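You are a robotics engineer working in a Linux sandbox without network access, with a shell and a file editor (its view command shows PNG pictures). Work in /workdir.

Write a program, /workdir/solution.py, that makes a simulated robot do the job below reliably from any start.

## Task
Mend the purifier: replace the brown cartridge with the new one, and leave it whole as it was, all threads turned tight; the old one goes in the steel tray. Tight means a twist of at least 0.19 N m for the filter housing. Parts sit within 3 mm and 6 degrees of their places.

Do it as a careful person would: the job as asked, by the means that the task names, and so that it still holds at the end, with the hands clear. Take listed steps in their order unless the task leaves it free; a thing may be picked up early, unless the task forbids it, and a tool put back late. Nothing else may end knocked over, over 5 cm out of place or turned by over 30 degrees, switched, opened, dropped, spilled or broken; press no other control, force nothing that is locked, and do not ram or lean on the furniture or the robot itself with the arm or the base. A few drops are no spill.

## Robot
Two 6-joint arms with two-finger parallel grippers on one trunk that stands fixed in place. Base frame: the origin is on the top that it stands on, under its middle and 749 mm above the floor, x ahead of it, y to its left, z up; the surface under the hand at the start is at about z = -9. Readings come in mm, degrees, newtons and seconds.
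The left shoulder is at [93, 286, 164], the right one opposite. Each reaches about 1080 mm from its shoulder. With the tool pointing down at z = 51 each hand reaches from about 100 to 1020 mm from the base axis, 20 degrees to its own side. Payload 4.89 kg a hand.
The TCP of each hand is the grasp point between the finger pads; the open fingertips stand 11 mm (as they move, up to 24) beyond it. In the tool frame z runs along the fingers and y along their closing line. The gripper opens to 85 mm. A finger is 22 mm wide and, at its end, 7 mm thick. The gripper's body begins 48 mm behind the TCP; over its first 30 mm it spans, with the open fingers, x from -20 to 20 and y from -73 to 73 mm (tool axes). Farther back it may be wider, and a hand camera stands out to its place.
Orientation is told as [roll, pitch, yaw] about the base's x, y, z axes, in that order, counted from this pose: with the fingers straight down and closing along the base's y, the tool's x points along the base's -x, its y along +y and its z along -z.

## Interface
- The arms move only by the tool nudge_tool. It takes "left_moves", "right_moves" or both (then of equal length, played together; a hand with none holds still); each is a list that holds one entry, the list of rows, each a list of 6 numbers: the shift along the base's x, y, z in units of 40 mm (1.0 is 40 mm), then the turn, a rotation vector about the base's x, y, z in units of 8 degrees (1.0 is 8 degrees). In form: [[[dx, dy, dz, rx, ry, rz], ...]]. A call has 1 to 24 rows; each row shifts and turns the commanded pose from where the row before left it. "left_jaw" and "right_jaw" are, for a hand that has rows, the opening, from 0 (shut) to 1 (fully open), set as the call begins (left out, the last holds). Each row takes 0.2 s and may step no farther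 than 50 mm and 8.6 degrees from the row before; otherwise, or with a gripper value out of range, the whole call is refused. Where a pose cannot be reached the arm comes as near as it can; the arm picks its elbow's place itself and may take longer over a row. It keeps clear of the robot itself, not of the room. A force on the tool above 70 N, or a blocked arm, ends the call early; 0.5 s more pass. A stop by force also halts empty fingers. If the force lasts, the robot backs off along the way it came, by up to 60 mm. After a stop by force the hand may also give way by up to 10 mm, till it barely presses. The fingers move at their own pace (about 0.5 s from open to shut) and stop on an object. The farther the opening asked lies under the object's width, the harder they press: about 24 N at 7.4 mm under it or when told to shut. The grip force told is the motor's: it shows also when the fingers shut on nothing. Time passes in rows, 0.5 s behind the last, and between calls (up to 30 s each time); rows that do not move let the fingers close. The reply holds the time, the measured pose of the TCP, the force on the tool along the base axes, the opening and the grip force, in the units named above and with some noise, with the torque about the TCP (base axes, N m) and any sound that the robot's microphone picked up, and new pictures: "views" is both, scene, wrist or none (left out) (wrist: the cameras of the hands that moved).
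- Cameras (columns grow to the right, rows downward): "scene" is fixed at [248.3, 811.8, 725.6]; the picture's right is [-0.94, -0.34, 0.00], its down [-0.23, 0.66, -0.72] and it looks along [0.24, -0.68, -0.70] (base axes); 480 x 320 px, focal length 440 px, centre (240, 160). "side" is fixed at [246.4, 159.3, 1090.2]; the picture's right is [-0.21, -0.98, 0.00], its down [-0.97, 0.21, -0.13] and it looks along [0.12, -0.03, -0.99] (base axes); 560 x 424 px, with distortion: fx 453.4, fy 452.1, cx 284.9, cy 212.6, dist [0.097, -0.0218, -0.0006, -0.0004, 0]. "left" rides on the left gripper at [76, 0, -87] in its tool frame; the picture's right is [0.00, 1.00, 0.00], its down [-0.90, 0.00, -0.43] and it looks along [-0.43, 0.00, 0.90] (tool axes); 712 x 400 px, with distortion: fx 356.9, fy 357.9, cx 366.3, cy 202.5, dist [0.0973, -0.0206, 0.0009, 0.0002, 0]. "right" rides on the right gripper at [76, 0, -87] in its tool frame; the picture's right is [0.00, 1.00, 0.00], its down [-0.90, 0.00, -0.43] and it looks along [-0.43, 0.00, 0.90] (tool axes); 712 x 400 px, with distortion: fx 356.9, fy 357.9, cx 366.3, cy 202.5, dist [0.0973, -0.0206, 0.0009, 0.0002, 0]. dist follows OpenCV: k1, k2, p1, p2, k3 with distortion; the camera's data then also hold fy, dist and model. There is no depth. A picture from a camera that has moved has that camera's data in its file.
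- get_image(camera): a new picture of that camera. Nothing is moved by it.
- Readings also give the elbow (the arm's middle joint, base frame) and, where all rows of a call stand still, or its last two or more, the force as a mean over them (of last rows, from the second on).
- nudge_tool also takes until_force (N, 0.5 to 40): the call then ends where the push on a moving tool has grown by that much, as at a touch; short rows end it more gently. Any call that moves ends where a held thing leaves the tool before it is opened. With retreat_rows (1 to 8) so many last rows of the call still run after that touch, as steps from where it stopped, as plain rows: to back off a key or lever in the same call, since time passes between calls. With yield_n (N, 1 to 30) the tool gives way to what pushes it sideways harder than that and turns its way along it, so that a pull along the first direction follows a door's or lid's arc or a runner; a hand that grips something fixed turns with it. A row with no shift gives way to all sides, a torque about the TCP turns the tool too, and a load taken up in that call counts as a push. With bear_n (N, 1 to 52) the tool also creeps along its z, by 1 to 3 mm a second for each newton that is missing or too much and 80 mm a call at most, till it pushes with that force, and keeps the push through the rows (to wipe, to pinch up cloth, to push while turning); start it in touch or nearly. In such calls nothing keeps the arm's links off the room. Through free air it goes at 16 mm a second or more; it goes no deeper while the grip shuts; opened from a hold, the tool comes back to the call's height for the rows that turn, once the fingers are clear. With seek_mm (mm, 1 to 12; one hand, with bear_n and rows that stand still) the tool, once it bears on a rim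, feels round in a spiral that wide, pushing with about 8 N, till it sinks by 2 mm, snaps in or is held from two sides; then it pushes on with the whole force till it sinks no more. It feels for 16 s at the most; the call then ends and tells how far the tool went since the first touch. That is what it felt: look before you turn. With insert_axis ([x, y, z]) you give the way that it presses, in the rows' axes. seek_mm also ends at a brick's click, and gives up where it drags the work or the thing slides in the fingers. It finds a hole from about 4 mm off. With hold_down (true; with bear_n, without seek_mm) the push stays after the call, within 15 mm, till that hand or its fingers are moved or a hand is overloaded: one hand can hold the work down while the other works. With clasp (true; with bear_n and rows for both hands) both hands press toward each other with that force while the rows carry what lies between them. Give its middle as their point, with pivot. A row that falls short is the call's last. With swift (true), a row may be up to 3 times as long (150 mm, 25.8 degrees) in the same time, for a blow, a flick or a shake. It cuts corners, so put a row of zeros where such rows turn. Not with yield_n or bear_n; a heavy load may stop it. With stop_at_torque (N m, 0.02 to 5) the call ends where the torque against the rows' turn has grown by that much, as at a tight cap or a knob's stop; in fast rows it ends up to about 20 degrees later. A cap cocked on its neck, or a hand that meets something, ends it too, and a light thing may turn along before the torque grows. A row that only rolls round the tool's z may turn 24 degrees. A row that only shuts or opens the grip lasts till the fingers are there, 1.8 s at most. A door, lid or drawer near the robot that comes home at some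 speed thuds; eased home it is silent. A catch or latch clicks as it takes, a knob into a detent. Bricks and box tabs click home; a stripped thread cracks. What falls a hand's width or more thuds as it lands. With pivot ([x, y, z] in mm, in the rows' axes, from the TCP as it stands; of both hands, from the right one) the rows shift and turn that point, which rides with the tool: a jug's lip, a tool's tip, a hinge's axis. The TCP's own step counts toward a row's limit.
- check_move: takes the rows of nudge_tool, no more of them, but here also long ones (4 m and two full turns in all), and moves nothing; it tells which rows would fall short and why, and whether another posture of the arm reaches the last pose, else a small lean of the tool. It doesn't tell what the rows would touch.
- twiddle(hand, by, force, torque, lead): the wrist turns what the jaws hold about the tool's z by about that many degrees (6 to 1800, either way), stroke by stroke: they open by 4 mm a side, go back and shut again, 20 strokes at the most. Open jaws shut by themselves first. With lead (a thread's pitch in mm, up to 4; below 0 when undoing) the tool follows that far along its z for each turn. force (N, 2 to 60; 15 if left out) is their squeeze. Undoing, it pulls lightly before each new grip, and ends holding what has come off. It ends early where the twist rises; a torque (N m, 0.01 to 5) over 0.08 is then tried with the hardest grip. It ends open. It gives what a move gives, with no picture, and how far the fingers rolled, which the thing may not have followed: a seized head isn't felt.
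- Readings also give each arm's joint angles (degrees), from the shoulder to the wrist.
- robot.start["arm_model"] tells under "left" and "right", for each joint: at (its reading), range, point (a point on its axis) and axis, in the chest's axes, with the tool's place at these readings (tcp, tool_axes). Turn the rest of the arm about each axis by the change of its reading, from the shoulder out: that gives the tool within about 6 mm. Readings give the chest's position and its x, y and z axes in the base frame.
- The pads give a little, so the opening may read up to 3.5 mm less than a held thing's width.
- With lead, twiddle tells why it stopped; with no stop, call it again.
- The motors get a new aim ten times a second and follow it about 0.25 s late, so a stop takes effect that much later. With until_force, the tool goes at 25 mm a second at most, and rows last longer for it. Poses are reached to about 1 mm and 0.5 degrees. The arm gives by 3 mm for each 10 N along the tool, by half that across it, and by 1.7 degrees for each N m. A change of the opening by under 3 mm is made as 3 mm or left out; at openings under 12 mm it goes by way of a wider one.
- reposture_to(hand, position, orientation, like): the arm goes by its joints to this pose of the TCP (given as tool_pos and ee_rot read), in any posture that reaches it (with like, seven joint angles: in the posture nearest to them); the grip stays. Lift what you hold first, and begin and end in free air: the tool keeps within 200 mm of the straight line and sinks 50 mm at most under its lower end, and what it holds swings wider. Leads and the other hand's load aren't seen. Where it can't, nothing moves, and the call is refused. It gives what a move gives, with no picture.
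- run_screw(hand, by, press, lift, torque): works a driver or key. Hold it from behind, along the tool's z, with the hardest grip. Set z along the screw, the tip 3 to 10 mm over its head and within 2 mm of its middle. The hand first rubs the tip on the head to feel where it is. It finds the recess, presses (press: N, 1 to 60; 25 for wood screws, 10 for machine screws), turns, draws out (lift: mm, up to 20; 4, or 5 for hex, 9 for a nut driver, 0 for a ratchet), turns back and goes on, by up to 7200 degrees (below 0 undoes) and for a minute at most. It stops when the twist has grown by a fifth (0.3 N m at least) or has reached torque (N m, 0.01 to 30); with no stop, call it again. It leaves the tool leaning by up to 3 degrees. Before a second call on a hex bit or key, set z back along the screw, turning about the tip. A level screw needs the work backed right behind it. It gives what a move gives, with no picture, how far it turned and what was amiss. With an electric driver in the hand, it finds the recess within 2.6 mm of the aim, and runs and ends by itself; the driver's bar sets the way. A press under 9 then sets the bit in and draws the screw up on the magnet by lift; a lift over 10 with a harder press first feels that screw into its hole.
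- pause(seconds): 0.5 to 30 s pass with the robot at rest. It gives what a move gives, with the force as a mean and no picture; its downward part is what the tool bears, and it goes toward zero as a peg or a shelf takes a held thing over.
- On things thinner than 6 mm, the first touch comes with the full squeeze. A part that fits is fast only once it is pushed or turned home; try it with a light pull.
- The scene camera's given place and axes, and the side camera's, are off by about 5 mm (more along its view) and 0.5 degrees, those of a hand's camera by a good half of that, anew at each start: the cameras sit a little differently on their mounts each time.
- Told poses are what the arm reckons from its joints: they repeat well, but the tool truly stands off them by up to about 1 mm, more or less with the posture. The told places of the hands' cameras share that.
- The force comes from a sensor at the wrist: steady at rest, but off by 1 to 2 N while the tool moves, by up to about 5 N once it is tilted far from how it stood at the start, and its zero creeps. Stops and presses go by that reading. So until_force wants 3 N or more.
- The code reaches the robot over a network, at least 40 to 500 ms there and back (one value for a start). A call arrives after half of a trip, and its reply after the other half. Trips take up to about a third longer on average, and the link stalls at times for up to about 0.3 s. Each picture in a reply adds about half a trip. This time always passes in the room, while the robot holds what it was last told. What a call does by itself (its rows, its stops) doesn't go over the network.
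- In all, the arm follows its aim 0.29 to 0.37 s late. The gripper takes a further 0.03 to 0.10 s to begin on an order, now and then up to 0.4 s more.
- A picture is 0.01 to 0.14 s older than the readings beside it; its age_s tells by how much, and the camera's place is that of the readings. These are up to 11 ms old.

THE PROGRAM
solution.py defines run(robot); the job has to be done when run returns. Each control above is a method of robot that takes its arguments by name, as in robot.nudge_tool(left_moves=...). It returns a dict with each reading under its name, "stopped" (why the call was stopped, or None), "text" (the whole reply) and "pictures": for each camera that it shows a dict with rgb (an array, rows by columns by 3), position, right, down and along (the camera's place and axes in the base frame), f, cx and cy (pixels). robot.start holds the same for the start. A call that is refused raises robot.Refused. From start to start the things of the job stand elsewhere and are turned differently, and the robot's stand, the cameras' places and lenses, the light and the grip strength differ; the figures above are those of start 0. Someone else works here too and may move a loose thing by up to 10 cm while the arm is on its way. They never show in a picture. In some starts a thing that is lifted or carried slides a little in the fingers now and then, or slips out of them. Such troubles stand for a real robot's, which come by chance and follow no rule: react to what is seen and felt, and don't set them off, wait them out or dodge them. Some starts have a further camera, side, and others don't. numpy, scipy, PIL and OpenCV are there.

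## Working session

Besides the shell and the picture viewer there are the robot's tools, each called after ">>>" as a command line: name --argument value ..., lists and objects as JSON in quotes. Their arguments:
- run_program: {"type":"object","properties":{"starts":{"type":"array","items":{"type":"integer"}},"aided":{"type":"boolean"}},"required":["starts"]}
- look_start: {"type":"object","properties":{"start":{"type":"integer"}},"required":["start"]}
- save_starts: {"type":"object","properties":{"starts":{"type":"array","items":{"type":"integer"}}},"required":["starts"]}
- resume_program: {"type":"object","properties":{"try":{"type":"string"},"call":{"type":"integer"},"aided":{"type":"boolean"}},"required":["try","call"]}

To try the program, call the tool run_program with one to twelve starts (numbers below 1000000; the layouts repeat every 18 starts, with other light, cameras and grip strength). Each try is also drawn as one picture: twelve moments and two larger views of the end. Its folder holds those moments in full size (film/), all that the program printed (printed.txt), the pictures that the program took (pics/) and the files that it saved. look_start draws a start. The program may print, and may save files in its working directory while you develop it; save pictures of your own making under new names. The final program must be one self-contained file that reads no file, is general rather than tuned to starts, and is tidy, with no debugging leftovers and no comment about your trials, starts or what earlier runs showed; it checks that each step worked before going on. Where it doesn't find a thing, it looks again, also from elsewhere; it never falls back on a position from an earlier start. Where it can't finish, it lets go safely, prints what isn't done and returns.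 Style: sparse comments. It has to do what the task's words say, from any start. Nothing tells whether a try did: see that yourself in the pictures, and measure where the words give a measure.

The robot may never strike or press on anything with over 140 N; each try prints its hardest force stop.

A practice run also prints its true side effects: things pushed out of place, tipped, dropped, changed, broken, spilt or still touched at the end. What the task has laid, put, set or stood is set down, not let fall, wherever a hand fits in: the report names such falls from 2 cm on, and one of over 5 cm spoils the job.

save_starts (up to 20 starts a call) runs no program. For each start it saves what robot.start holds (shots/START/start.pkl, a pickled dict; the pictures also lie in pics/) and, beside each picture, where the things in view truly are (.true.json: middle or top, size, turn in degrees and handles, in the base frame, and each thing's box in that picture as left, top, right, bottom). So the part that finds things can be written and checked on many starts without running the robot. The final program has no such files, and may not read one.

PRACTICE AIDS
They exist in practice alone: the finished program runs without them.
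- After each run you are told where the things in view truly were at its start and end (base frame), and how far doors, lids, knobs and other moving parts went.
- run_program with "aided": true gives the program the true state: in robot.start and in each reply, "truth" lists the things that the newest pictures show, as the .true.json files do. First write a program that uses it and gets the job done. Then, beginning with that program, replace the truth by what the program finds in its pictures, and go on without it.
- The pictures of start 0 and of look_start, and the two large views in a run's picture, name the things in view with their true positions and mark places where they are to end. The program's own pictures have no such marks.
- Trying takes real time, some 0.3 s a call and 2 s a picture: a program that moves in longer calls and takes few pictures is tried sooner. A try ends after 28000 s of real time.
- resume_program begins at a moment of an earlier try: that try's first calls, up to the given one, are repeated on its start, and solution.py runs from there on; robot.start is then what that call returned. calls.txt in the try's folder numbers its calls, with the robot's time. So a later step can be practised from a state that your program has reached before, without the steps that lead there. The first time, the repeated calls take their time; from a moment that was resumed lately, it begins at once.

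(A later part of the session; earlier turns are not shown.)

```bash
cd /workdir && cat src/70_*.py
```

```text
# ---------------------------------------------------------------- handling the pieces

SPARE = 18.0
LEAD, STROKES, TIGHT = 2.5, 20, 0.30
FEELING = np.r_[np.zeros((1, 3)), 1.1 * circle(6), 2.2 * circle(10)]


def turns(name):
    return range(0, 360, 180 if name == "bar" else 30)


def top_grip(name, yaw, lean):
    return tool(PIECES[name].grip * UP, yaw, lean)


def lying_width(name):
    """A bar that lies on its side is taken by the ends of its handle."""
    return 43 if name == "bar" else PIECES[name].width


def cross_grip(name, pose, height, lean):
    """A grip across a tipped piece, with the hand leaning by so much from the piece's axis towards its y."""
    depth = 0 if name == "bar" else 9
    return (pose * tool(height * UP, np.copysign(90, lean), lean)).back(finger_reach(lying_width(name)) - depth)


def cross_grips(thing):
    """The grips across a tipped piece, each with its cost and with a pose of the piece that goes with it."""
    poses = [(0, thing.pose), (0, thing.pose * level((0, 0, 0), 180))]
    if thing.name != "bar":
        flips = [Pose(), Pose(CARTRIDGE_HEIGHT * UP, turn([180, 0, 0]))][:1 + (thing.name in CARTRIDGES)]
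        ends = [thing.pose * flip for flip in flips]
        poses = [(abs(roll), level(end.p, heading(end.R[:, 2]) + 90) * Pose(R=turn([end.tilt(), 0, 0]) @ turn(roll * UP)))
                 for end, roll in product(ends, (0, -12, 12, -24, 24))]
    for (cost, pose), (rank, height) in product(poses, enumerate(PIECES[thing.name].across)):
        for lean, side in product((1, 30, 45, 60, 75, 90, 105, 120), (1, -1)):
            yield cost + 5 * rank + abs(lean - 45) / 10, pose, cross_grip(thing.name, pose, height, lean * side)


class Worker:
    def __init__(self, robot):
        self.rig = Rig(robot)
        self.eyes, self.things = Eyes(self.rig), self.rig.things
        self.reserved, self.loosened = np.zeros((0, 4)), False
        self.ways = list(product((0, -25, 25), self.rig.hands))

    def room(self, hand, name, load=None, spare=SPARE, **options):
        ignore = [*filter(self.rig.seated, PIECES)] if self.rig.seated(name) else self.rig.nested(name)
        return Room(hand, PIECES[name].width + spare, ignore, load, **options)

    def clear(self, hand):
        if length(hand.aim.p - hand.rest.p) > 5:
            hand.go(hand.rest, OPEN)

    def withdraw(self):
        for hand in self.rig.hands:
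            self.clear(hand)

    def grasp(self, hand, name, grip, watch=None, spare=SPARE, shy=SHY):
        watched = self.things[watch or name]
        relative = watched.pose.inverse() * grip
        hand.go(grip.back(HOVER), PIECES[name].width + spare, shy)
        self.eyes.confirm(hand, watched.name, 12)
        hand.move((watched.pose * relative).back(HOVER))
        hand.engaged = True
        if hand.touch(watched.pose * relative, 5, force=6):
            hand.failed.append(hand.aim)
            self.eyes.lose(watched.name, "cannot be reached: the fingers met something")
        if not watch:
            self.eyes.confirm(hand, name, 4)
            hand.move(watched.pose * relative)
        self.close(hand, name)

    def close(self, hand, name):
        hand.jaw(PIECES[name].width - 14)
        self.check_grip(hand, name)

    def check_grip(self, hand, name):
        if all(abs(hand.opening - width) > 4 for width in (PIECES[name].width, lying_width(name))):
            hand.load = {}
            self.eyes.lose(name, "is not in the fingers")

    def release(self, hand):
        hand.load, hand.engaged = {}, False
        hand.jaw(hand.opening + SPARE)
        hand.move(hand.aim.back(HOVER), 20)

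    def lift(self, hand, name, shift):
        hand.load = {thing.name: hand.pose.inverse() * thing.pose for thing in self.rig.group(name)[0]}
        low = hand.aim
        if hand.touch(low + shift, 5, force=10):
            self.check_grip(hand, name)
            hand.touch(low, 5, force=10)
            hand.load = {}
            raise Trouble(f"the {name} does not come free")
        hand.engaged = False
        self.check_grip(hand, name)

    def fetch(self, name, ways=None):
        """Takes a piece by its top and lifts it, in the first of the ways that has room; gives the hand."""
        self.stand_up(name)
        for lean, hand in ways or self.ways:
            grips = [self.things[name].pose * top_grip(name, yaw, lean) for yaw in turns(name)]
            for _, grip in self.room(hand, name).ranked(grips)[:1]:
                self.clear(hand.other)
                self.grasp(hand, name, grip)
                if name == "housing" and self.rig.seated(name):
                    self.unscrew(hand)
                self.lift(hand, name, (PIECES[name].entry + 20) * UP)
                return hand
        self.eyes.lose(name, "leaves no room for a hand")

    def clearance(self, name, points):
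        """How much room there is for a piece at each of these points on the table."""
        nested, points = self.rig.nested(name), np.array(points)
        obstacles = Obstacles([thing for thing in self.things.values() if thing.name not in nested])
        gaps = [obstacles.gaps(np.c_[points + z * UP, np.zeros(len(points))]) for z in (10, 120)]
        gaps += [length(points + 100 * UP - sphere[:3]) - sphere[3] for sphere in (*self.reserved, *POLE)]
        gaps += [length((points - hand.arm.root * hand.arm.mirror)[:, :2]) - 200 for hand in self.rig.hands]
        return np.min(gaps, axis=0)

    def spots(self, name):
        """Free places on the table from which the left hand can take a piece again, the handiest first."""
        left, grid = self.rig.left, self.eyes.bare
        gaps = self.clearance(name, grid)
        chosen = []
        for i in np.argsort(0.15 * length(grid - self.things["purifier"].pose.p) - np.minimum(gaps, 80)):
            if gaps[i] > 55 and all(length(grid[i] - spot) > 45 for spot in chosen):
                chosen.append(grid[i])
                grips = [tool(grid[i] + PIECES[name].grip * UP, yaw) for yaw in (0, 90, 180, 270)]
                if self.room(left, name).ranked(grips):
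                    yield grid[i]

    def parking(self, hand, name, offset, origin, suits=None, lying=False):
        """A place for a held piece that the hand can get to. A lying one must be easy to stand up from there."""
        room, group = self.room(hand, name, {name: offset}), self.rig.group(name)[0]
        posture = group[0].tipped(TILTS[name][lying])
        if not lying:
            posture += -min(group[0].pose.inverse()(thing.pose.p)[2] for thing in group) * UP
        for spot in islice(filter(suits, (Pose(spot) * posture for spot in self.spots(name))), 25):
            places = [level(spot.p - posture.p, yaw) * posture for yaw in range(0, 360, 30)]
            if lying:
                places = [place for place in places if self.handy(name, place)]
            for merit, goal in room.ranked([place * offset.inverse() for place in places])[:3]:
                if merit > 8 and room.route(origin, goal + 50 * UP):
                    return goal * offset
        return None

    def handy(self, name, pose):
        grips = [cross_grip(name, pose, PIECES[name].across[0], lean) for lean in (45, -45)]
        return any(merit > 15 for merit, _ in self.room(self.rig.left, name).ranked(grips))

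    def set_down(self, hand, name, place, ground=None):
        """Stands a held piece at a place on the table, or in the thing named as its ground."""
        hand.go(place * hand.load[name].inverse() + (70 if ground else 50) * UP)
        self.check_grip(hand, name)
        view = self.eyes.held(hand, name)
        if ground:
            self.eyes.confirm(hand, ground, 8, view)
        goal = place * hand.load[name].inverse()
        hand.move(goal + (hand.aim.p - goal.p) * UP)
        if hand.touch(goal + 8 * UP, 5) or not hand.touch(goal + -12 * UP, 1):
            self.check_grip(hand, name)
            self.reserved = np.r_[self.reserved, [np.r_[place(100 * UP), 0]]]
            raise Trouble(f"the {name} did not meet the ground where it should")
        self.check_grip(hand, name)
        self.release(hand)
        put(self.rig.group(name)[0], place)
        self.eyes.confirm(hand, name, 12)

    def park(self, hand, name, suits=None):
        held = hand, name, hand.load[name], hand.aim
        if not (place := self.parking(*held, suits) or self.parking(*held, lying=True)):
            raise Trouble(f"there is no free place for the {name}")
        self.set_down(hand, name, place)

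    def turn_over(self, name):
        """Takes a tipped piece and sets it on its foot, or else lays it down where that can be done."""
        tight, options = {"spare": lying_width(name) + 9 - PIECES[name].width, "shy": 0}, []
        rooms = {hand: self.room(hand, name, **tight) for hand in self.rig.hands}
        for hand, (cost, pose, grip) in product(rooms, cross_grips(self.things[name])):
            options += [(min(merit, 25) - cost + 10 * (hand is self.rig.left), hand, grip, pose)
                        for merit, _ in rooms[hand].ranked([grip])]
        options.sort(key=first, reverse=True)
        for hand in rooms:
            hand.jaw(lying_width(name) + 9)
        for lying, (_, hand, grip, pose) in product((False, True), options):
            offset, shift = grip.inverse() * pose, 25 * UP - 50 * grip.R[:, 2]
            if (lying or offset.tilt() > 115) and hand.reaches(grip, rooms[hand]):
                if place := self.parking(hand, name, offset, grip + shift, lying=lying):
                    put(self.rig.group(name)[0], pose)
                    self.grasp(hand, name, grip, **tight)
                    self.lift(hand, name, shift)
                    self.set_down(hand, name, place)
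                    return True
        return False

    def roll_out(self, name):
        """Rolls a lying piece under the shut fingertips, towards the side where there is more room."""
        thing, hands = self.things[name], self.rig.hands
        rooms = [Room(hand, 0, self.rig.nested(name), shy=0) for hand in hands]
        sides = [level((0, 0, 0), heading(thing.pose.R[:, 2]))((0, y, 0)) for y in (-1, 1)]
        side = max(sides, key=lambda side: self.clearance(name, [thing.centre + 30 * side]))
        top = thing.centre + (PIECES[name].width / 2 + 2) * UP - 5 * side
        poses = [tool(top, heading(side) + yaw, lean).back(finger_reach(0))
                 for lean, yaw in product((0, 10, -10), (0, 180))]
        for hand, room in zip(hands, rooms):
            hand.jaw(0)
            for _, pose in room.ranked(poses):
                if room.gap(pose + 32 * side) > 2 and hand.reaches(pose, room):
                    hand.go(pose.back(HOVER), shy=0)
                    self.eyes.confirm(hand, name, 3)
                    hand.move(pose + 10 * UP, 10)
                    hand.engaged = True
                    if hand.touch(pose + -6 * UP, 1, force=3):
                        hand.touch(hand.aim + (32 * side - UP), 3, force=8)
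                    hand.move(hand.aim + 30 * UP)
                    self.eyes.lose(name, "had to be rolled into the open")

    def stand_up(self, name):
        for _ in range(3):
            if self.things[name].pose.tilt() < 12:
                return
            self.withdraw()
            if not self.turn_over(name):
                if name != "bar" and abs(self.things[name].pose.tilt() - 90) < 20:
                    self.roll_out(name)
                break
        self.eyes.lose(name, "lies where no hand can stand it up")

    def insert(self, name):
        """Brings a piece down on its seat and keeps hold of it."""
        hand, piece = self.fetch(name), PIECES[name]
        room = Room(hand, piece.width + SPARE, PIECES)
        goals = [self.rig.seat(name) * level((0, 0, 0), yaw) * hand.load[name].inverse() for yaw in turns(name)]
        options = room.ranked(goals[:1] * (name in ("bar", "cage"))) or room.ranked(goals)
        if not options:
            raise Trouble(f"there is no room to put the {name} in with this grip")
        twist = self.rig.seat(name).inverse() * options[0][1] * hand.load[name]
        hand.go(options[0][1] + (piece.entry + 25) * UP)
        for shift in FEELING:
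            self.check_grip(hand, name)
            self.eyes.confirm(hand, "purifier", 4, self.eyes.held(hand, name))
            goal = self.rig.seat(name) * twist * hand.load[name].inverse() + shift
            hand.move(goal + (hand.aim.p - goal.p) * UP)
            met = hand.touch(goal + -6 * UP, 2)
            self.check_grip(hand, name)
            height = hand.pose.p[2] - goal.p[2]
            if met and height < piece.slack:
                put(self.rig.group(name)[0], self.rig.seat(name) * twist + (name == "housing") * height * UP)
                hand.load, hand.engaged = {}, True
                return hand
            hand.move(hand.aim + 5 * UP)
        hand.move(goal + (piece.entry + 25) * UP, 10)
        raise Trouble(f"the {name} does not go onto its seat")

    def swing(self, hand, way):
        """How far the upright tool can roll, anticlockwise for a way of 1."""
        room, angle = Room(hand, PIECES["housing"].width + 12, PIECES), 0
        while (way * hand.joints[5] + angle < 155
               and room.gap(hand.aim * level((0, 0, 0), -way * (angle + 10))) > 1):
            angle += 10
        return way * angle

    def regrip(self, hand, way):
        """Takes a fresh, upright hold of the housing, with the wrist wound back."""
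        hand.jaw(PIECES["housing"].width + 12)
        hand.aim = hand.pose
        hand.move(tool(self.things["housing"].pose(PIECES["housing"].grip * UP), heading(-hand.aim.R[:, 0])))
        hand.roll(self.swing(hand, -way))
        self.close(hand, "housing")

    def stroke(self, hand, way, step, torque):
        """Turns the housing along its thread; gives the angle, and whether the torque ended it."""
        angle, before = self.swing(hand, way), hand.joints[5]
        free = hand.roll(angle, step, LEAD * angle / 360, stop_at_torque=torque)
        self.check_grip(hand, "housing")
        angle = hand.joints[5] - before
        self.things["housing"].pose += LEAD * angle / 360 * UP
        return abs(angle), not free

    def unscrew(self, hand):
        """Turns the housing till a light pull lifts it. A thread that binds is first turned in a little."""
        binds = self.loosened
        for _ in range(STROKES):
            if binds:
                self.regrip(hand, -1)
                hand.roll(-50, 10, stop_at_torque=0.12)
            self.regrip(hand, 1)
            _, binds = self.stroke(hand, 1, 23, 0.3 if self.loosened else 1.2)
            self.loosened |= not binds
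            low = hand.aim
            if not hand.touch(low + 5 * UP, 0.6):
                self.things["housing"].pose += 5 * UP
                return
            hand.move(low, 2)
        raise Trouble("the housing does not come off its thread")

    def tighten(self, hand):
        turned = 0.0
        for _ in range(STROKES):
            self.regrip(hand, -1)
            angle, stopped = self.stroke(hand, -1, 10, 0.12)
            turned += angle
            while stopped and hand.joints[5] > -170:
                hand.roll(-3)
                twist = hand.twist()
                if twist > TIGHT and hand.twist() > TIGHT:
                    if turned < 540:
                        raise Trouble("the housing binds before it is down")
                    return
                stopped = twist > 0.08
        raise Trouble("the housing does not get tight")


# ---------------------------------------------------------------- the job

ATTEMPTS = 10
SURVEY_SHIFTS = (0, 0, 0), (-40, 70, 20), (80, -60, 0)


class Job(Worker):
    def pulls(self, cage, holder, hold):
        """The other hand's grips on the stopper while the cage is held, with their merits, the best first."""
        body, found = holder.body(hold, PIECES["cage"].width), []
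        room = self.room(holder.other, "stopper", other=body, shy=0)
        for yaw in (180, 150, 210, 30, 330):
            pull = top_grip("stopper", heading(hold.R[:, 2]) + yaw, 0) + cage(CAGE_HEIGHT * UP)
            if min(room.gap(pull), room.gap(pull.back(HOVER))) > 6:
                found.append((min(bead_gap(placed(pull, room.gripper), room.other_arm) - 17, 40), pull, room))
        return sorted(found, key=first, reverse=True)

    def side_hold(self, cage):
        """The best hand and its pose to hold the cage from the side, if there is room for that."""
        holds = [tool(cage(55 * UP), yaw, pitch).back(4) for yaw, pitch in product(range(0, 360, 5), (-55, -65))]
        options = [(min(merit, pull[0]) + 30 * abs(hold.R[2, 2]), hand, hold) for hand in self.rig.hands
                   for merit, hold in self.room(hand, "cage").ranked(holds) for pull in self.pulls(cage, hand, hold)]
        return max(options, key=first, default=())[1:]

    def prepare(self):
        """Keeps the room for holding the cage free of parked things."""
        if plan := self.side_hold(self.things["cage"].pose):
            hand, hold = plan
            self.reserved = np.vstack([hand.body(hold.back(distance), OPEN) for distance in (0, HOVER)])

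    def take_off(self, name):
        if self.rig.seated(name) or "old" in self.rig.nested(name):
            self.park(self.fetch(name), name)

    def draw_stopper(self):
        cage = self.things["cage"]
        if cage.pose.tilt() > 12 or not self.side_hold(cage.pose):
            self.park(self.fetch("cage"), "cage", self.side_hold)
        if not (plan := self.side_hold(cage.pose)):
            raise Trouble("there is no room to hold the cage")
        holder, hold = plan
        puller = holder.other
        self.clear(puller)
        self.grasp(holder, "cage", hold, watch="cage")
        puller.jaw(PIECES["stopper"].width + SPARE)
        pulls = self.pulls(cage.pose, holder, holder.aim)
        pull = next((pull for _, pull, room in pulls if puller.reaches(pull, room)), None)
        if pull is None:
            holder.failed.append(hold)
            raise Trouble("the hands are in each other's way")
        self.grasp(puller, "stopper", pull, watch="cage", shy=0)
        low = puller.aim
        if not puller.move(low + 22 * UP, 2) or puller.opening < PIECES["stopper"].width - 4:
            raise Trouble("the stopper did not come out")
        puller.touch(low + 7.5 * UP, 1, force=3)
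        self.things["stopper"].pose = cage.pose + (CAGE_HEIGHT + 4.8) * UP
        self.release(puller)
        self.clear(puller)
        self.release(holder)
        self.reserved = np.zeros((0, 4))

    def tray_place(self, hand, grip):
        """The merit of the best place in the tray for the brown cartridge with this grip, and that place."""
        room, found = Room(hand, PIECES["old"].width + SPARE, ["old", "tray"]), []
        for x, y in product((0, -32, 32), (0, -22, 22)):
            spot = self.things["tray"].pose((x, y, TRAY_FLOOR))
            goals = [level(spot, yaw) * grip for yaw in turns("old")]
            found += [(merit - np.hypot(x, y) / 6, goal * grip.inverse()) for merit, goal in room.ranked(goals)]
        return max(found, key=first, default=(-99, None))

    def discard(self):
        if np.all(np.abs(self.things["tray"].pose.inverse()(self.things["old"].centre)) < (62, 52, 50)):
            return
        merits = {(lean, hand): self.tray_place(hand, top_grip("old", 0, lean))[0] for lean, hand in self.ways}
        hand = self.fetch("old", sorted(merits, key=lambda way: -min(merits[way], 10)))
        _, place = self.tray_place(hand, hand.load["old"].inverse())
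        if place is None:
            raise Trouble(f"the {hand.name} hand has no room at the tray")
        self.set_down(hand, "old", place, "tray")

    def put_on(self, *names):
        for name in names:
            if not self.rig.seated(name, 4):
                hand = self.insert(name)
                self.release(hand)
                self.eyes.confirm(hand, name, 3)

    def press_stopper(self):
        top = self.things["cage"].pose((CAGE_HEIGHT + 13 + finger_reach(0)) * UP)
        for hand in self.rig.hands:
            for _, home in Room(hand, 0, PIECES).ranked([tool(top, yaw) for yaw in turns("stopper")])[:1]:
                self.clear(hand.other)
                hand.go(home + 30 * UP, 0)
                hand.move(home + 11 * UP)
                hand.touch(home + -8 * UP, 0.6)
                for force in (25, 33, 40):
                    hand.touch(home + -20 * UP, 1, force=force)
                    height = hand.pose.p[2] - home.p[2]
                    if height < 2:
                        break
                hand.move(home + 50 * UP)
                if abs(height) > 2.5:
                    raise Trouble("the stopper does not go home")
                self.things["stopper"].pose = self.rig.seat("stopper")
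                return
        raise Trouble("no hand has room at the stopper")

    def close_housing(self):
        hand = self.insert("housing")
        self.tighten(hand)
        self.things["housing"].pose = self.rig.seat("housing")
        self.release(hand)
        self.eyes.confirm(hand, "housing", 3)

    def steps(self):
        return [("find the things", self.prepare),
                ("stand the new cartridge up", self.stand_up, "new"),
                ("take the locking bar off", self.take_off, "bar"),
                ("unscrew the housing", self.take_off, "housing"),
                ("draw the stopper", self.draw_stopper),
                ("take the cage off", self.take_off, "cage"),
                ("put the brown cartridge in the tray", self.discard),
                ("put the new cartridge in", self.put_on, "new"),
                ("put the cage back", self.put_on, "new", "cage"),
                ("press the stopper home", self.press_stopper),
                ("screw the housing tight", self.close_housing),
                ("put the locking bar back", self.put_on, "bar"),
                ("take the hands away", self.withdraw)]

    def back_off(self):
        """Lets go of whatever is not being carried, the upper hand first."""
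        for hand in sorted(self.rig.hands, key=lambda hand: -hand.aim.p[2]):
            if hand.engaged and not hand.load:
                self.release(hand)
                self.clear(hand)
            for name in list(hand.load)[:1]:
                with suppress(Trouble):
                    self.check_grip(hand, name)

    def unload(self):
        for hand in self.rig.hands:
            for name in list(hand.load)[:1]:
                self.clear(hand.other)
                self.park(hand, name)

    def attempt(self, what, step, *arguments):
        for count in range(ATTEMPTS):
            try:
                self.back_off()
                if self.eyes.lost:
                    self.eyes.survey(SURVEY_SHIFTS[:1 + count // 2])
                self.unload()
                step(*arguments)
                return True
            except (Trouble, self.rig.robot.Refused) as trouble:
                print(f"Trying to {what}: {trouble}")
        return False

    def give_up(self):
        for step in (self.back_off, self.unload, self.withdraw):
            with suppress(Trouble, self.rig.robot.Refused):
                step()


def run(robot):
    job = Job(robot)
    steps = job.steps()
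    while steps and job.attempt(*steps[0]):
        del steps[0]
    if steps:
        job.give_up()
        print("Not done: " + ", ".join(map(first, steps)))
    else:
        print("The cartridge is replaced and the purifier is closed.")
```

```bash
cd /workdir && cat src/10_*.py src/20_*.py src/30_*.py
```

```text
"""Replace the brown cartridge of the purifier. Units: mm, degrees, N, N m."""
from collections import namedtuple
from contextlib import suppress
from copy import copy
from functools import cached_property
from itertools import islice, product
from operator import itemgetter

import cv2
import numpy as np
from scipy.spatial.transform import Rotation

UP = np.array([0.0, 0.0, 1.0])
DOWN = np.diag([-1.0, 1.0, -1.0])
first = itemgetter(0)


class Trouble(Exception):
    """A step did not work out."""


# ---------------------------------------------------------------- geometry

def turn(vector):
    return Rotation.from_rotvec(vector, degrees=True).as_matrix()


def turn_of(matrix):
    return Rotation.from_matrix(matrix).as_rotvec(degrees=True)


def length(vector):
    return np.linalg.norm(vector, axis=-1)


def heading(vector):
    return np.degrees(np.arctan2(vector[1], vector[0]))


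def wrap(angle):
    return (angle + 180) % 360 - 180


class Pose:
    def __init__(self, p=(0, 0, 0), R=np.eye(3)):
        self.p, self.R = np.array(p, float), np.array(R, float)

    def __call__(self, points):
        return np.asarray(points, float) @ self.R.T + self.p

    def __mul__(self, other):
        return Pose(self(other.p), self.R @ other.R)

    def __add__(self, shift):
        return Pose(self.p + shift, self.R)

    def inverse(self):
        return Pose(-self.R.T @ self.p, self.R.T)

    def back(self, distance):
        return self + -distance * self.R[:, 2]

    def tilt(self):
        return np.degrees(np.arccos(np.clip(self.R[2, 2], -1, 1)))


def level(p, yaw=0.0):
    return Pose(p, turn(yaw * UP))


def tool(p, yaw=0.0, pitch=0.0):
    """A negative pitch points the fingers towards yaw, with the camera below them."""
    return Pose(p, turn(yaw * UP) @ turn([0, pitch, 0]) @ DOWN)


def line(a, b, step=45.0):
    spin = turn_of(b.R @ a.R.T)
    n = int(max(1, np.ceil(length(b.p - a.p) / step), np.ceil(length(spin) / 8)))
    return [Pose(a.p + (b.p - a.p) * t, turn(spin * t) @ a.R) for t in np.arange(1, n + 1) / n]



# ---------------------------------------------------------------- the things

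def circle(n):
    angle = (np.arange(n) + 0.5) * 2 * np.pi / n
    return np.c_[np.cos(angle), np.sin(angle), np.zeros(n)]


FACES = np.r_[circle(16) @ turn([0, 0, 11.25]), [UP, -UP]]


class Part:
    """An upright prism with rounded corners; a single half width makes it a cylinder.

    Its edges are those that show in a picture: the low rim, the high rim and the sides.
    """

    def __init__(self, half, low, high, edges="", colour=None, corner=None, at=(0, 0), solid=True):
        self.edges, self.colour, self.solid = edges, colour, solid
        self.half = np.r_[np.broadcast_to(half, 2), (high - low) / 2]
        self.corner = self.half[0] if corner is None else corner
        self.centre = np.r_[at, (high + low) / 2]
        self.rim = np.sign(circle(96)) * (self.half - self.corner) + self.corner * circle(96) + np.r_[at, 0]
        self.corners = np.r_[self.rim + low * UP, self.rim + high * UP]

        closed = np.r_[self.rim, self.rim[:1]]
        way = np.r_[0, np.cumsum(length(np.diff(closed, axis=0)))]
        spacing = max(2.5, way[-1] / 110)
        ring = np.transpose([np.interp(np.arange(0, way[-1] - 1, spacing), way, axis) for axis in closed.T])
        along = np.roll(ring, -1, axis=0) - np.roll(ring, 1, axis=0)
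        self.rims = [np.c_[ring + z * UP, along] for key, z in (("l", low), ("h", high)) if key in edges]
        self.heights = np.arange(low + spacing / 2, high, spacing)[:, None] * UP
        face = (ring[::2] - self.centre) * [0.75, 0.75, 0] + np.r_[at, 0]
        self.skin = np.vstack([face + low * UP, face + high * UP] + [ring[::4] + z for z in self.heights[1::4]])

    def marks(self, eye):
        """Points on its edges as seen from the eye, each with the edge's direction."""
        if "s" not in self.edges or np.all(np.abs(eye - self.centre)[:2] < self.half[:2]):
            return self.rims
        bearing = wrap(heading((self.rim - eye).T) - heading(self.centre - eye))
        return self.rims + [np.c_[self.rim[i] + self.heights, self.heights * 0 + UP]
                            for i in (bearing.argmin(), bearing.argmax())]


SPAN, TRAY_FLOOR = 95.0, 3.0
SOCKET_Z, HOUSING_Z, CAGE_Z, STOPPER_Z, BAR_Z = 43.4, 31.7, 48.3, 129.4, 148.0
CARTRIDGE_HEIGHT, CAGE_HEIGHT, CAP_HEIGHT = 83.2, 81.0, 114.7


def housing_parts(x=0.0, z=0.0):
    return [Part(27.7, z + 1.5, z + 11, "ls", at=(x, 0)),
            Part(27.3, z + 11, z + 95, "s", at=(x, 0), solid=False),
            Part(27.6, z + 95, z + CAP_HEIGHT, "lhs", "blue", at=(x, 0)),
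            Part(9.6, z + CAP_HEIGHT, z + 129, "s", at=(x, 0)),
            Part(6.6, z + 129, z + 133, "h", at=(x, 0))]


def cartridge_parts(colour):
    return [Part(18.7, 0, CARTRIDGE_HEIGHT, "lhs", colour), Part(7.2, 0, CARTRIDGE_HEIGHT, "lh")]


SHAPES = {
    "purifier": [Part((130, 55), 0, 28.5, "h", "white", corner=3, at=(75, 0)),
                 Part(24, 30, SOCKET_Z, "l"),
                 Part((12, 42), 30, 186, corner=12, at=(178, -28), solid=False),
                 Part(23, SOCKET_Z, STOPPER_Z, at=(SPAN, 0)), *housing_parts(SPAN, HOUSING_Z)],
    "housing": housing_parts(),
    "bar": [Part((64.5, 15.1), 0, 8, "lh", "white", corner=0.5), Part((21.6, 6.8), 8, 30, "h", corner=3),
            Part(10.4, 0, 8, "lh", at=(SPAN / 2, 0)), Part(10.4, 0, 8, "lh", at=(-SPAN / 2, 0))],
    "cage": [Part(23, 0, 5, "l", solid=False), Part(22.5, 5, 34, solid=False),
             Part(23, 34, 68, "l", solid=False), Part(23, 68, CAGE_HEIGHT, "lhs", "green")],
    "stopper": [Part(15, 0, 3, "lh", "orange"), Part(7.5, 3, 13, "hs", "orange")],
    "old": cartridge_parts("brown"),
    "new": cartridge_parts("white"),
    "stand": [Part(44.6, 2, 11.2, "lh", "blue", corner=3), Part(6, 12, 26)],
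    "tray": [Part((75, 65), 0, 40, "h", corner=14, solid=False), Part((65, 55), 0, 4, "", "white", corner=10)],
    "leaflet": [Part((210, 152), -3, 0, "h", "white", corner=0.5, at=(0, 152)),
                Part((210, 100), 0, 18, corner=0.5, at=(0, 204), solid=False),
                Part((205, 75), -120, -3, corner=0.5, at=(0, 80)), Part((205, 40), -55, -3, corner=0.5, at=(0, 195))],
    "fingers": [Part((10, 4.1), -24, 9.6, "hs", corner=0.3, at=(-0.3, y)) for y in (-46.7, 46.7)],
}

# Of each piece: its width in the fingers, the height of the TCP over its foot, its place on the purifier,
# how far it slides on, how high it may rest there, and where along it it can be taken when it lies.
Piece = namedtuple("Piece", "width grip seat entry slack across")
PIECES = {
    "bar": Piece(14, 36, (SPAN / 2, 0, BAR_Z), 17, 4, (20, 24)),
    "housing": Piece(56, 112, (0, 0, HOUSING_Z), 111, 11, (80, 105, 45)),
    "cage": Piece(46, 79, (0, 0, CAGE_Z), 78, 4, (53, 73, 25)),
    "stopper": Piece(15, 29, (0, 0, STOPPER_Z), 11, 8, ()),
    "old": Piece(38, 76, (0, 0, SOCKET_Z), 14, 4, (54, 75)),
    "new": Piece(38, 76, (0, 0, SOCKET_Z), 14, 4, (54, 75)),
}
CARTRIDGES = ("old", "new")
FIXTURES = ("purifier", "leaflet", "stand", "tray")
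TILTS = {**dict.fromkeys(FIXTURES, [0]), **dict.fromkeys(PIECES, [0, 90]), "leaflet": [60], "bar": [0, 109]}


class Thing:
    def __init__(self, name, pose):
        self.name, self.pose, self.parts = name, pose, SHAPES[name]
        self.corners = corners = np.vstack([part.corners[::12] for part in self.parts])
        self.middle = (corners.min(axis=0) + corners.max(axis=0)) / 2
        self.radius = length(corners - self.middle).max()
        self.beads = np.r_[np.c_[corners, np.full(len(corners), 2.0)],
                           [np.r_[part.centre, part.half.min()] for part in self.parts]]
        self.hulls = np.array([(part.corners @ FACES.T).max(axis=0) - 0.7 for part in self.parts if part.solid])

    @property
    def centre(self):
        return self.pose(self.middle)

    def tipped(self, tilt):
        """Its pose on level ground when tipped about its x, with its middle over the origin."""
        pose = Pose(R=turn([tilt, 0, 0]))
        lowest = pose(self.corners)[:, 2].min() if tilt and self.name in PIECES else 0
        return pose + -np.r_[pose(self.middle)[:2], lowest]

    def marks(self, eye):
        eye = self.pose.inverse()(eye)
        marks = np.vstack([edge for part in self.parts for edge in part.marks(eye)])
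        return np.c_[self.pose(marks[:, :3]), marks[:, 3:] @ self.pose.R.T]

    def hides(self, points, eye):
        inverse = self.pose.inverse()
        start = inverse(points) @ FACES.T
        slope = (inverse(eye) @ FACES.T - start + 1e-9)[:, None]
        cut = (self.hulls - start[:, None]) / slope
        return np.any(np.where(slope < 0, cut, 0).max(axis=2) < np.where(slope > 0, cut, 1).min(axis=2), axis=1)


def put(group, pose):
    """Brings the first thing of a group to a pose, and the rest along with it."""
    change = pose * group[0].pose.inverse()
    for thing in group[1:]:
        thing.pose = change * thing.pose
    group[0].pose = pose


class Obstacles:
    def __init__(self, things):
        pairs = [(thing.pose, part) for thing in things for part in thing.parts]
        self.centre = np.array([pose(part.centre) for pose, part in pairs]).reshape(-1, 1, 3)
        self.axes = np.array([pose.R for pose, _ in pairs]).reshape(-1, 3, 3)
        self.half = np.array([part.half for _, part in pairs]).reshape(-1, 1, 3)
        self.corner = np.array([part.corner for _, part in pairs]).reshape(-1, 1)

    def gaps(self, spheres):
        d = np.abs((spheres[:, :3] - self.centre) @ self.axes) - self.half
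        flat = length(np.maximum(d[..., :2] + self.corner[..., None], 0)) - self.corner
        distance = np.hypot(np.maximum(flat, 0), np.maximum(d[..., 2], 0))
        return distance.min(axis=0, initial=1e3) - spheres[:, 3]

# ---------------------------------------------------------------- the arms

def finger_reach(opening):
    """How far the fingertips stand beyond the TCP."""
    return np.sqrt(57.15 ** 2 - (opening / 2 - 5.4) ** 2) - 32.8


def beads(a, b, radius):
    t = np.linspace(0, 1, int(length(np.subtract(b, a)) / radius * 1.5) + 2)[:, None]
    return np.c_[np.multiply(a, 1 - t) + np.multiply(b, t), np.full(len(t), radius)]


def hand_beads(opening):
    tip, y = finger_reach(opening), opening / 2
    side = np.array([[6, y + 3, tip - 5, 5.5], [-6, y + 3, tip - 5, 5.5], [0, y + 5, tip - 20, 12],
                     [0, y + 12, tip - 40, 17], [0, y / 2 + 31, -56, 22], [0, 26, -82, 27],
                     [80, 8, -97, 28]])
    middle = np.array([[0, 0, -76, 30], [52, 0, -108, 20], [0, 0, -115, 42], [0, 0, -150, 45],
                       [0, 0, -195, 45]])
    return np.r_[side, side * [1, -1, 1, 1], middle]


def placed(pose, spheres):
    return np.c_[pose(spheres[:, :3]), spheres[:, 3]]


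def bead_gap(a, b):
    return (length(a[:, None, :3] - b[:, :3]) - a[:, None, 3] - b[:, 3]).min()


class Arm:
    """Kinematics of one arm; the right one is the mirror image of the left."""
    UPPER, FORE, OFFSET, WRIST, TOOL = 425.0, 392.0, 134.0, 100.0, 242.0

    def __init__(self, name, start):
        model = start["arm_model"][name]
        self.mirror = np.array([1, 1 if name == "left" else -1, 1])
        self.root = (np.add(model["point"][0], start["chest position"])) * self.mirror
        self.limits = np.delete(np.array(model["range"]), 2, axis=0) + [4, -4]
        self.limits[2], self.limits[4] = (22, 158), (22, 143)

    def mirrored(self, pose):
        return Pose(pose.p * self.mirror, pose.R * np.outer(self.mirror, self.mirror))

    def chain(self, joints):
        q = np.radians(joints)
        a = np.array([np.cos(q[0]), -np.sin(q[0]), 0])
        n = np.array([-a[1], a[0], 0])
        slope = q[1] + q[2] - q[3]
        elbow = self.root + self.UPPER * (np.sin(q[1]) * a + np.cos(q[1]) * UP)
        wrist = elbow + self.FORE * (np.sin(q[1] + q[2]) * a + np.cos(q[1] + q[2]) * UP)
        u = np.cos(slope) * a - np.sin(slope) * UP
        w = -np.sin(slope) * a - np.cos(slope) * UP
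        z = np.sin(q[4]) * w - np.cos(q[4]) * n
        v = np.sin(q[4]) * n + np.cos(q[4]) * w
        x, y = -np.cos(q[5]) * u - np.sin(q[5]) * v, np.cos(q[5]) * v - np.sin(q[5]) * u
        flange = wrist - self.OFFSET * n + self.WRIST * u
        return n, u, elbow, wrist, flange, Pose(flange + self.TOOL * z, np.c_[x, y, z])

    def pose(self, joints):
        return self.mirrored(self.chain(joints)[-1])

    def joints(self, pose):
        pose = self.mirrored(pose)
        x, y, z = pose.R.T
        flange = pose.p - self.TOOL * z - self.root
        if length(flange[:2]) < self.OFFSET + 25:
            return None
        swing = np.arctan2(flange[1], flange[0]) + np.arcsin(self.OFFSET / length(flange[:2]))
        a = np.array([np.cos(swing), np.sin(swing), 0])
        bend = np.arccos(np.clip(z[0] * a[1] - z[1] * a[0], -1, 1))
        slope = np.arctan2(-z @ a, -z[2])
        u = np.cos(slope) * a - np.sin(slope) * UP
        wrist = flange - self.WRIST * u
        cosine = ((wrist @ a) ** 2 + wrist[2] ** 2 - self.UPPER ** 2 - self.FORE ** 2) / (
            2 * self.UPPER * self.FORE)
        if abs(cosine) > 0.97:
            return None
        elbow = np.arccos(cosine)
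        lift = np.arctan2(wrist @ a, wrist[2]) - np.arctan2(
            self.FORE * np.sin(elbow), self.UPPER + self.FORE * cosine)
        q = np.degrees([-swing, lift, elbow, lift + elbow - slope, bend, np.arctan2(-y @ u, -x @ u)])
        return q if np.all((q > self.limits[:, 0]) & (q < self.limits[:, 1])) else None

    def links(self, joints):
        """Spheres round the foot, round the upper arm, and round the forearm and wrist."""
        n, u, elbow, wrist, flange, pose = self.chain(joints)
        root = self.root
        foot = np.r_[beads(root - 150 * UP, root - 90 * UP, 76), beads(root - 50 * UP, root + 15 * UP, 62)]
        inner = np.r_[beads(root - 40 * n, root - 158 * n, 60), beads(root - 138 * n, elbow - 138 * n, 52)]
        outer = np.r_[beads(elbow - 150 * n, elbow - 20 * n, 60),
                      beads(elbow - 7 * n, wrist - 7 * n, 42),
                      beads(wrist + 13 * n, wrist - 134 * n, 42),
                      beads(flange - 120 * u, flange - 20 * pose.R[:, 2], 42)]
        return [spheres * np.r_[self.mirror, 1] for spheres in (foot, inner, outer)]
```

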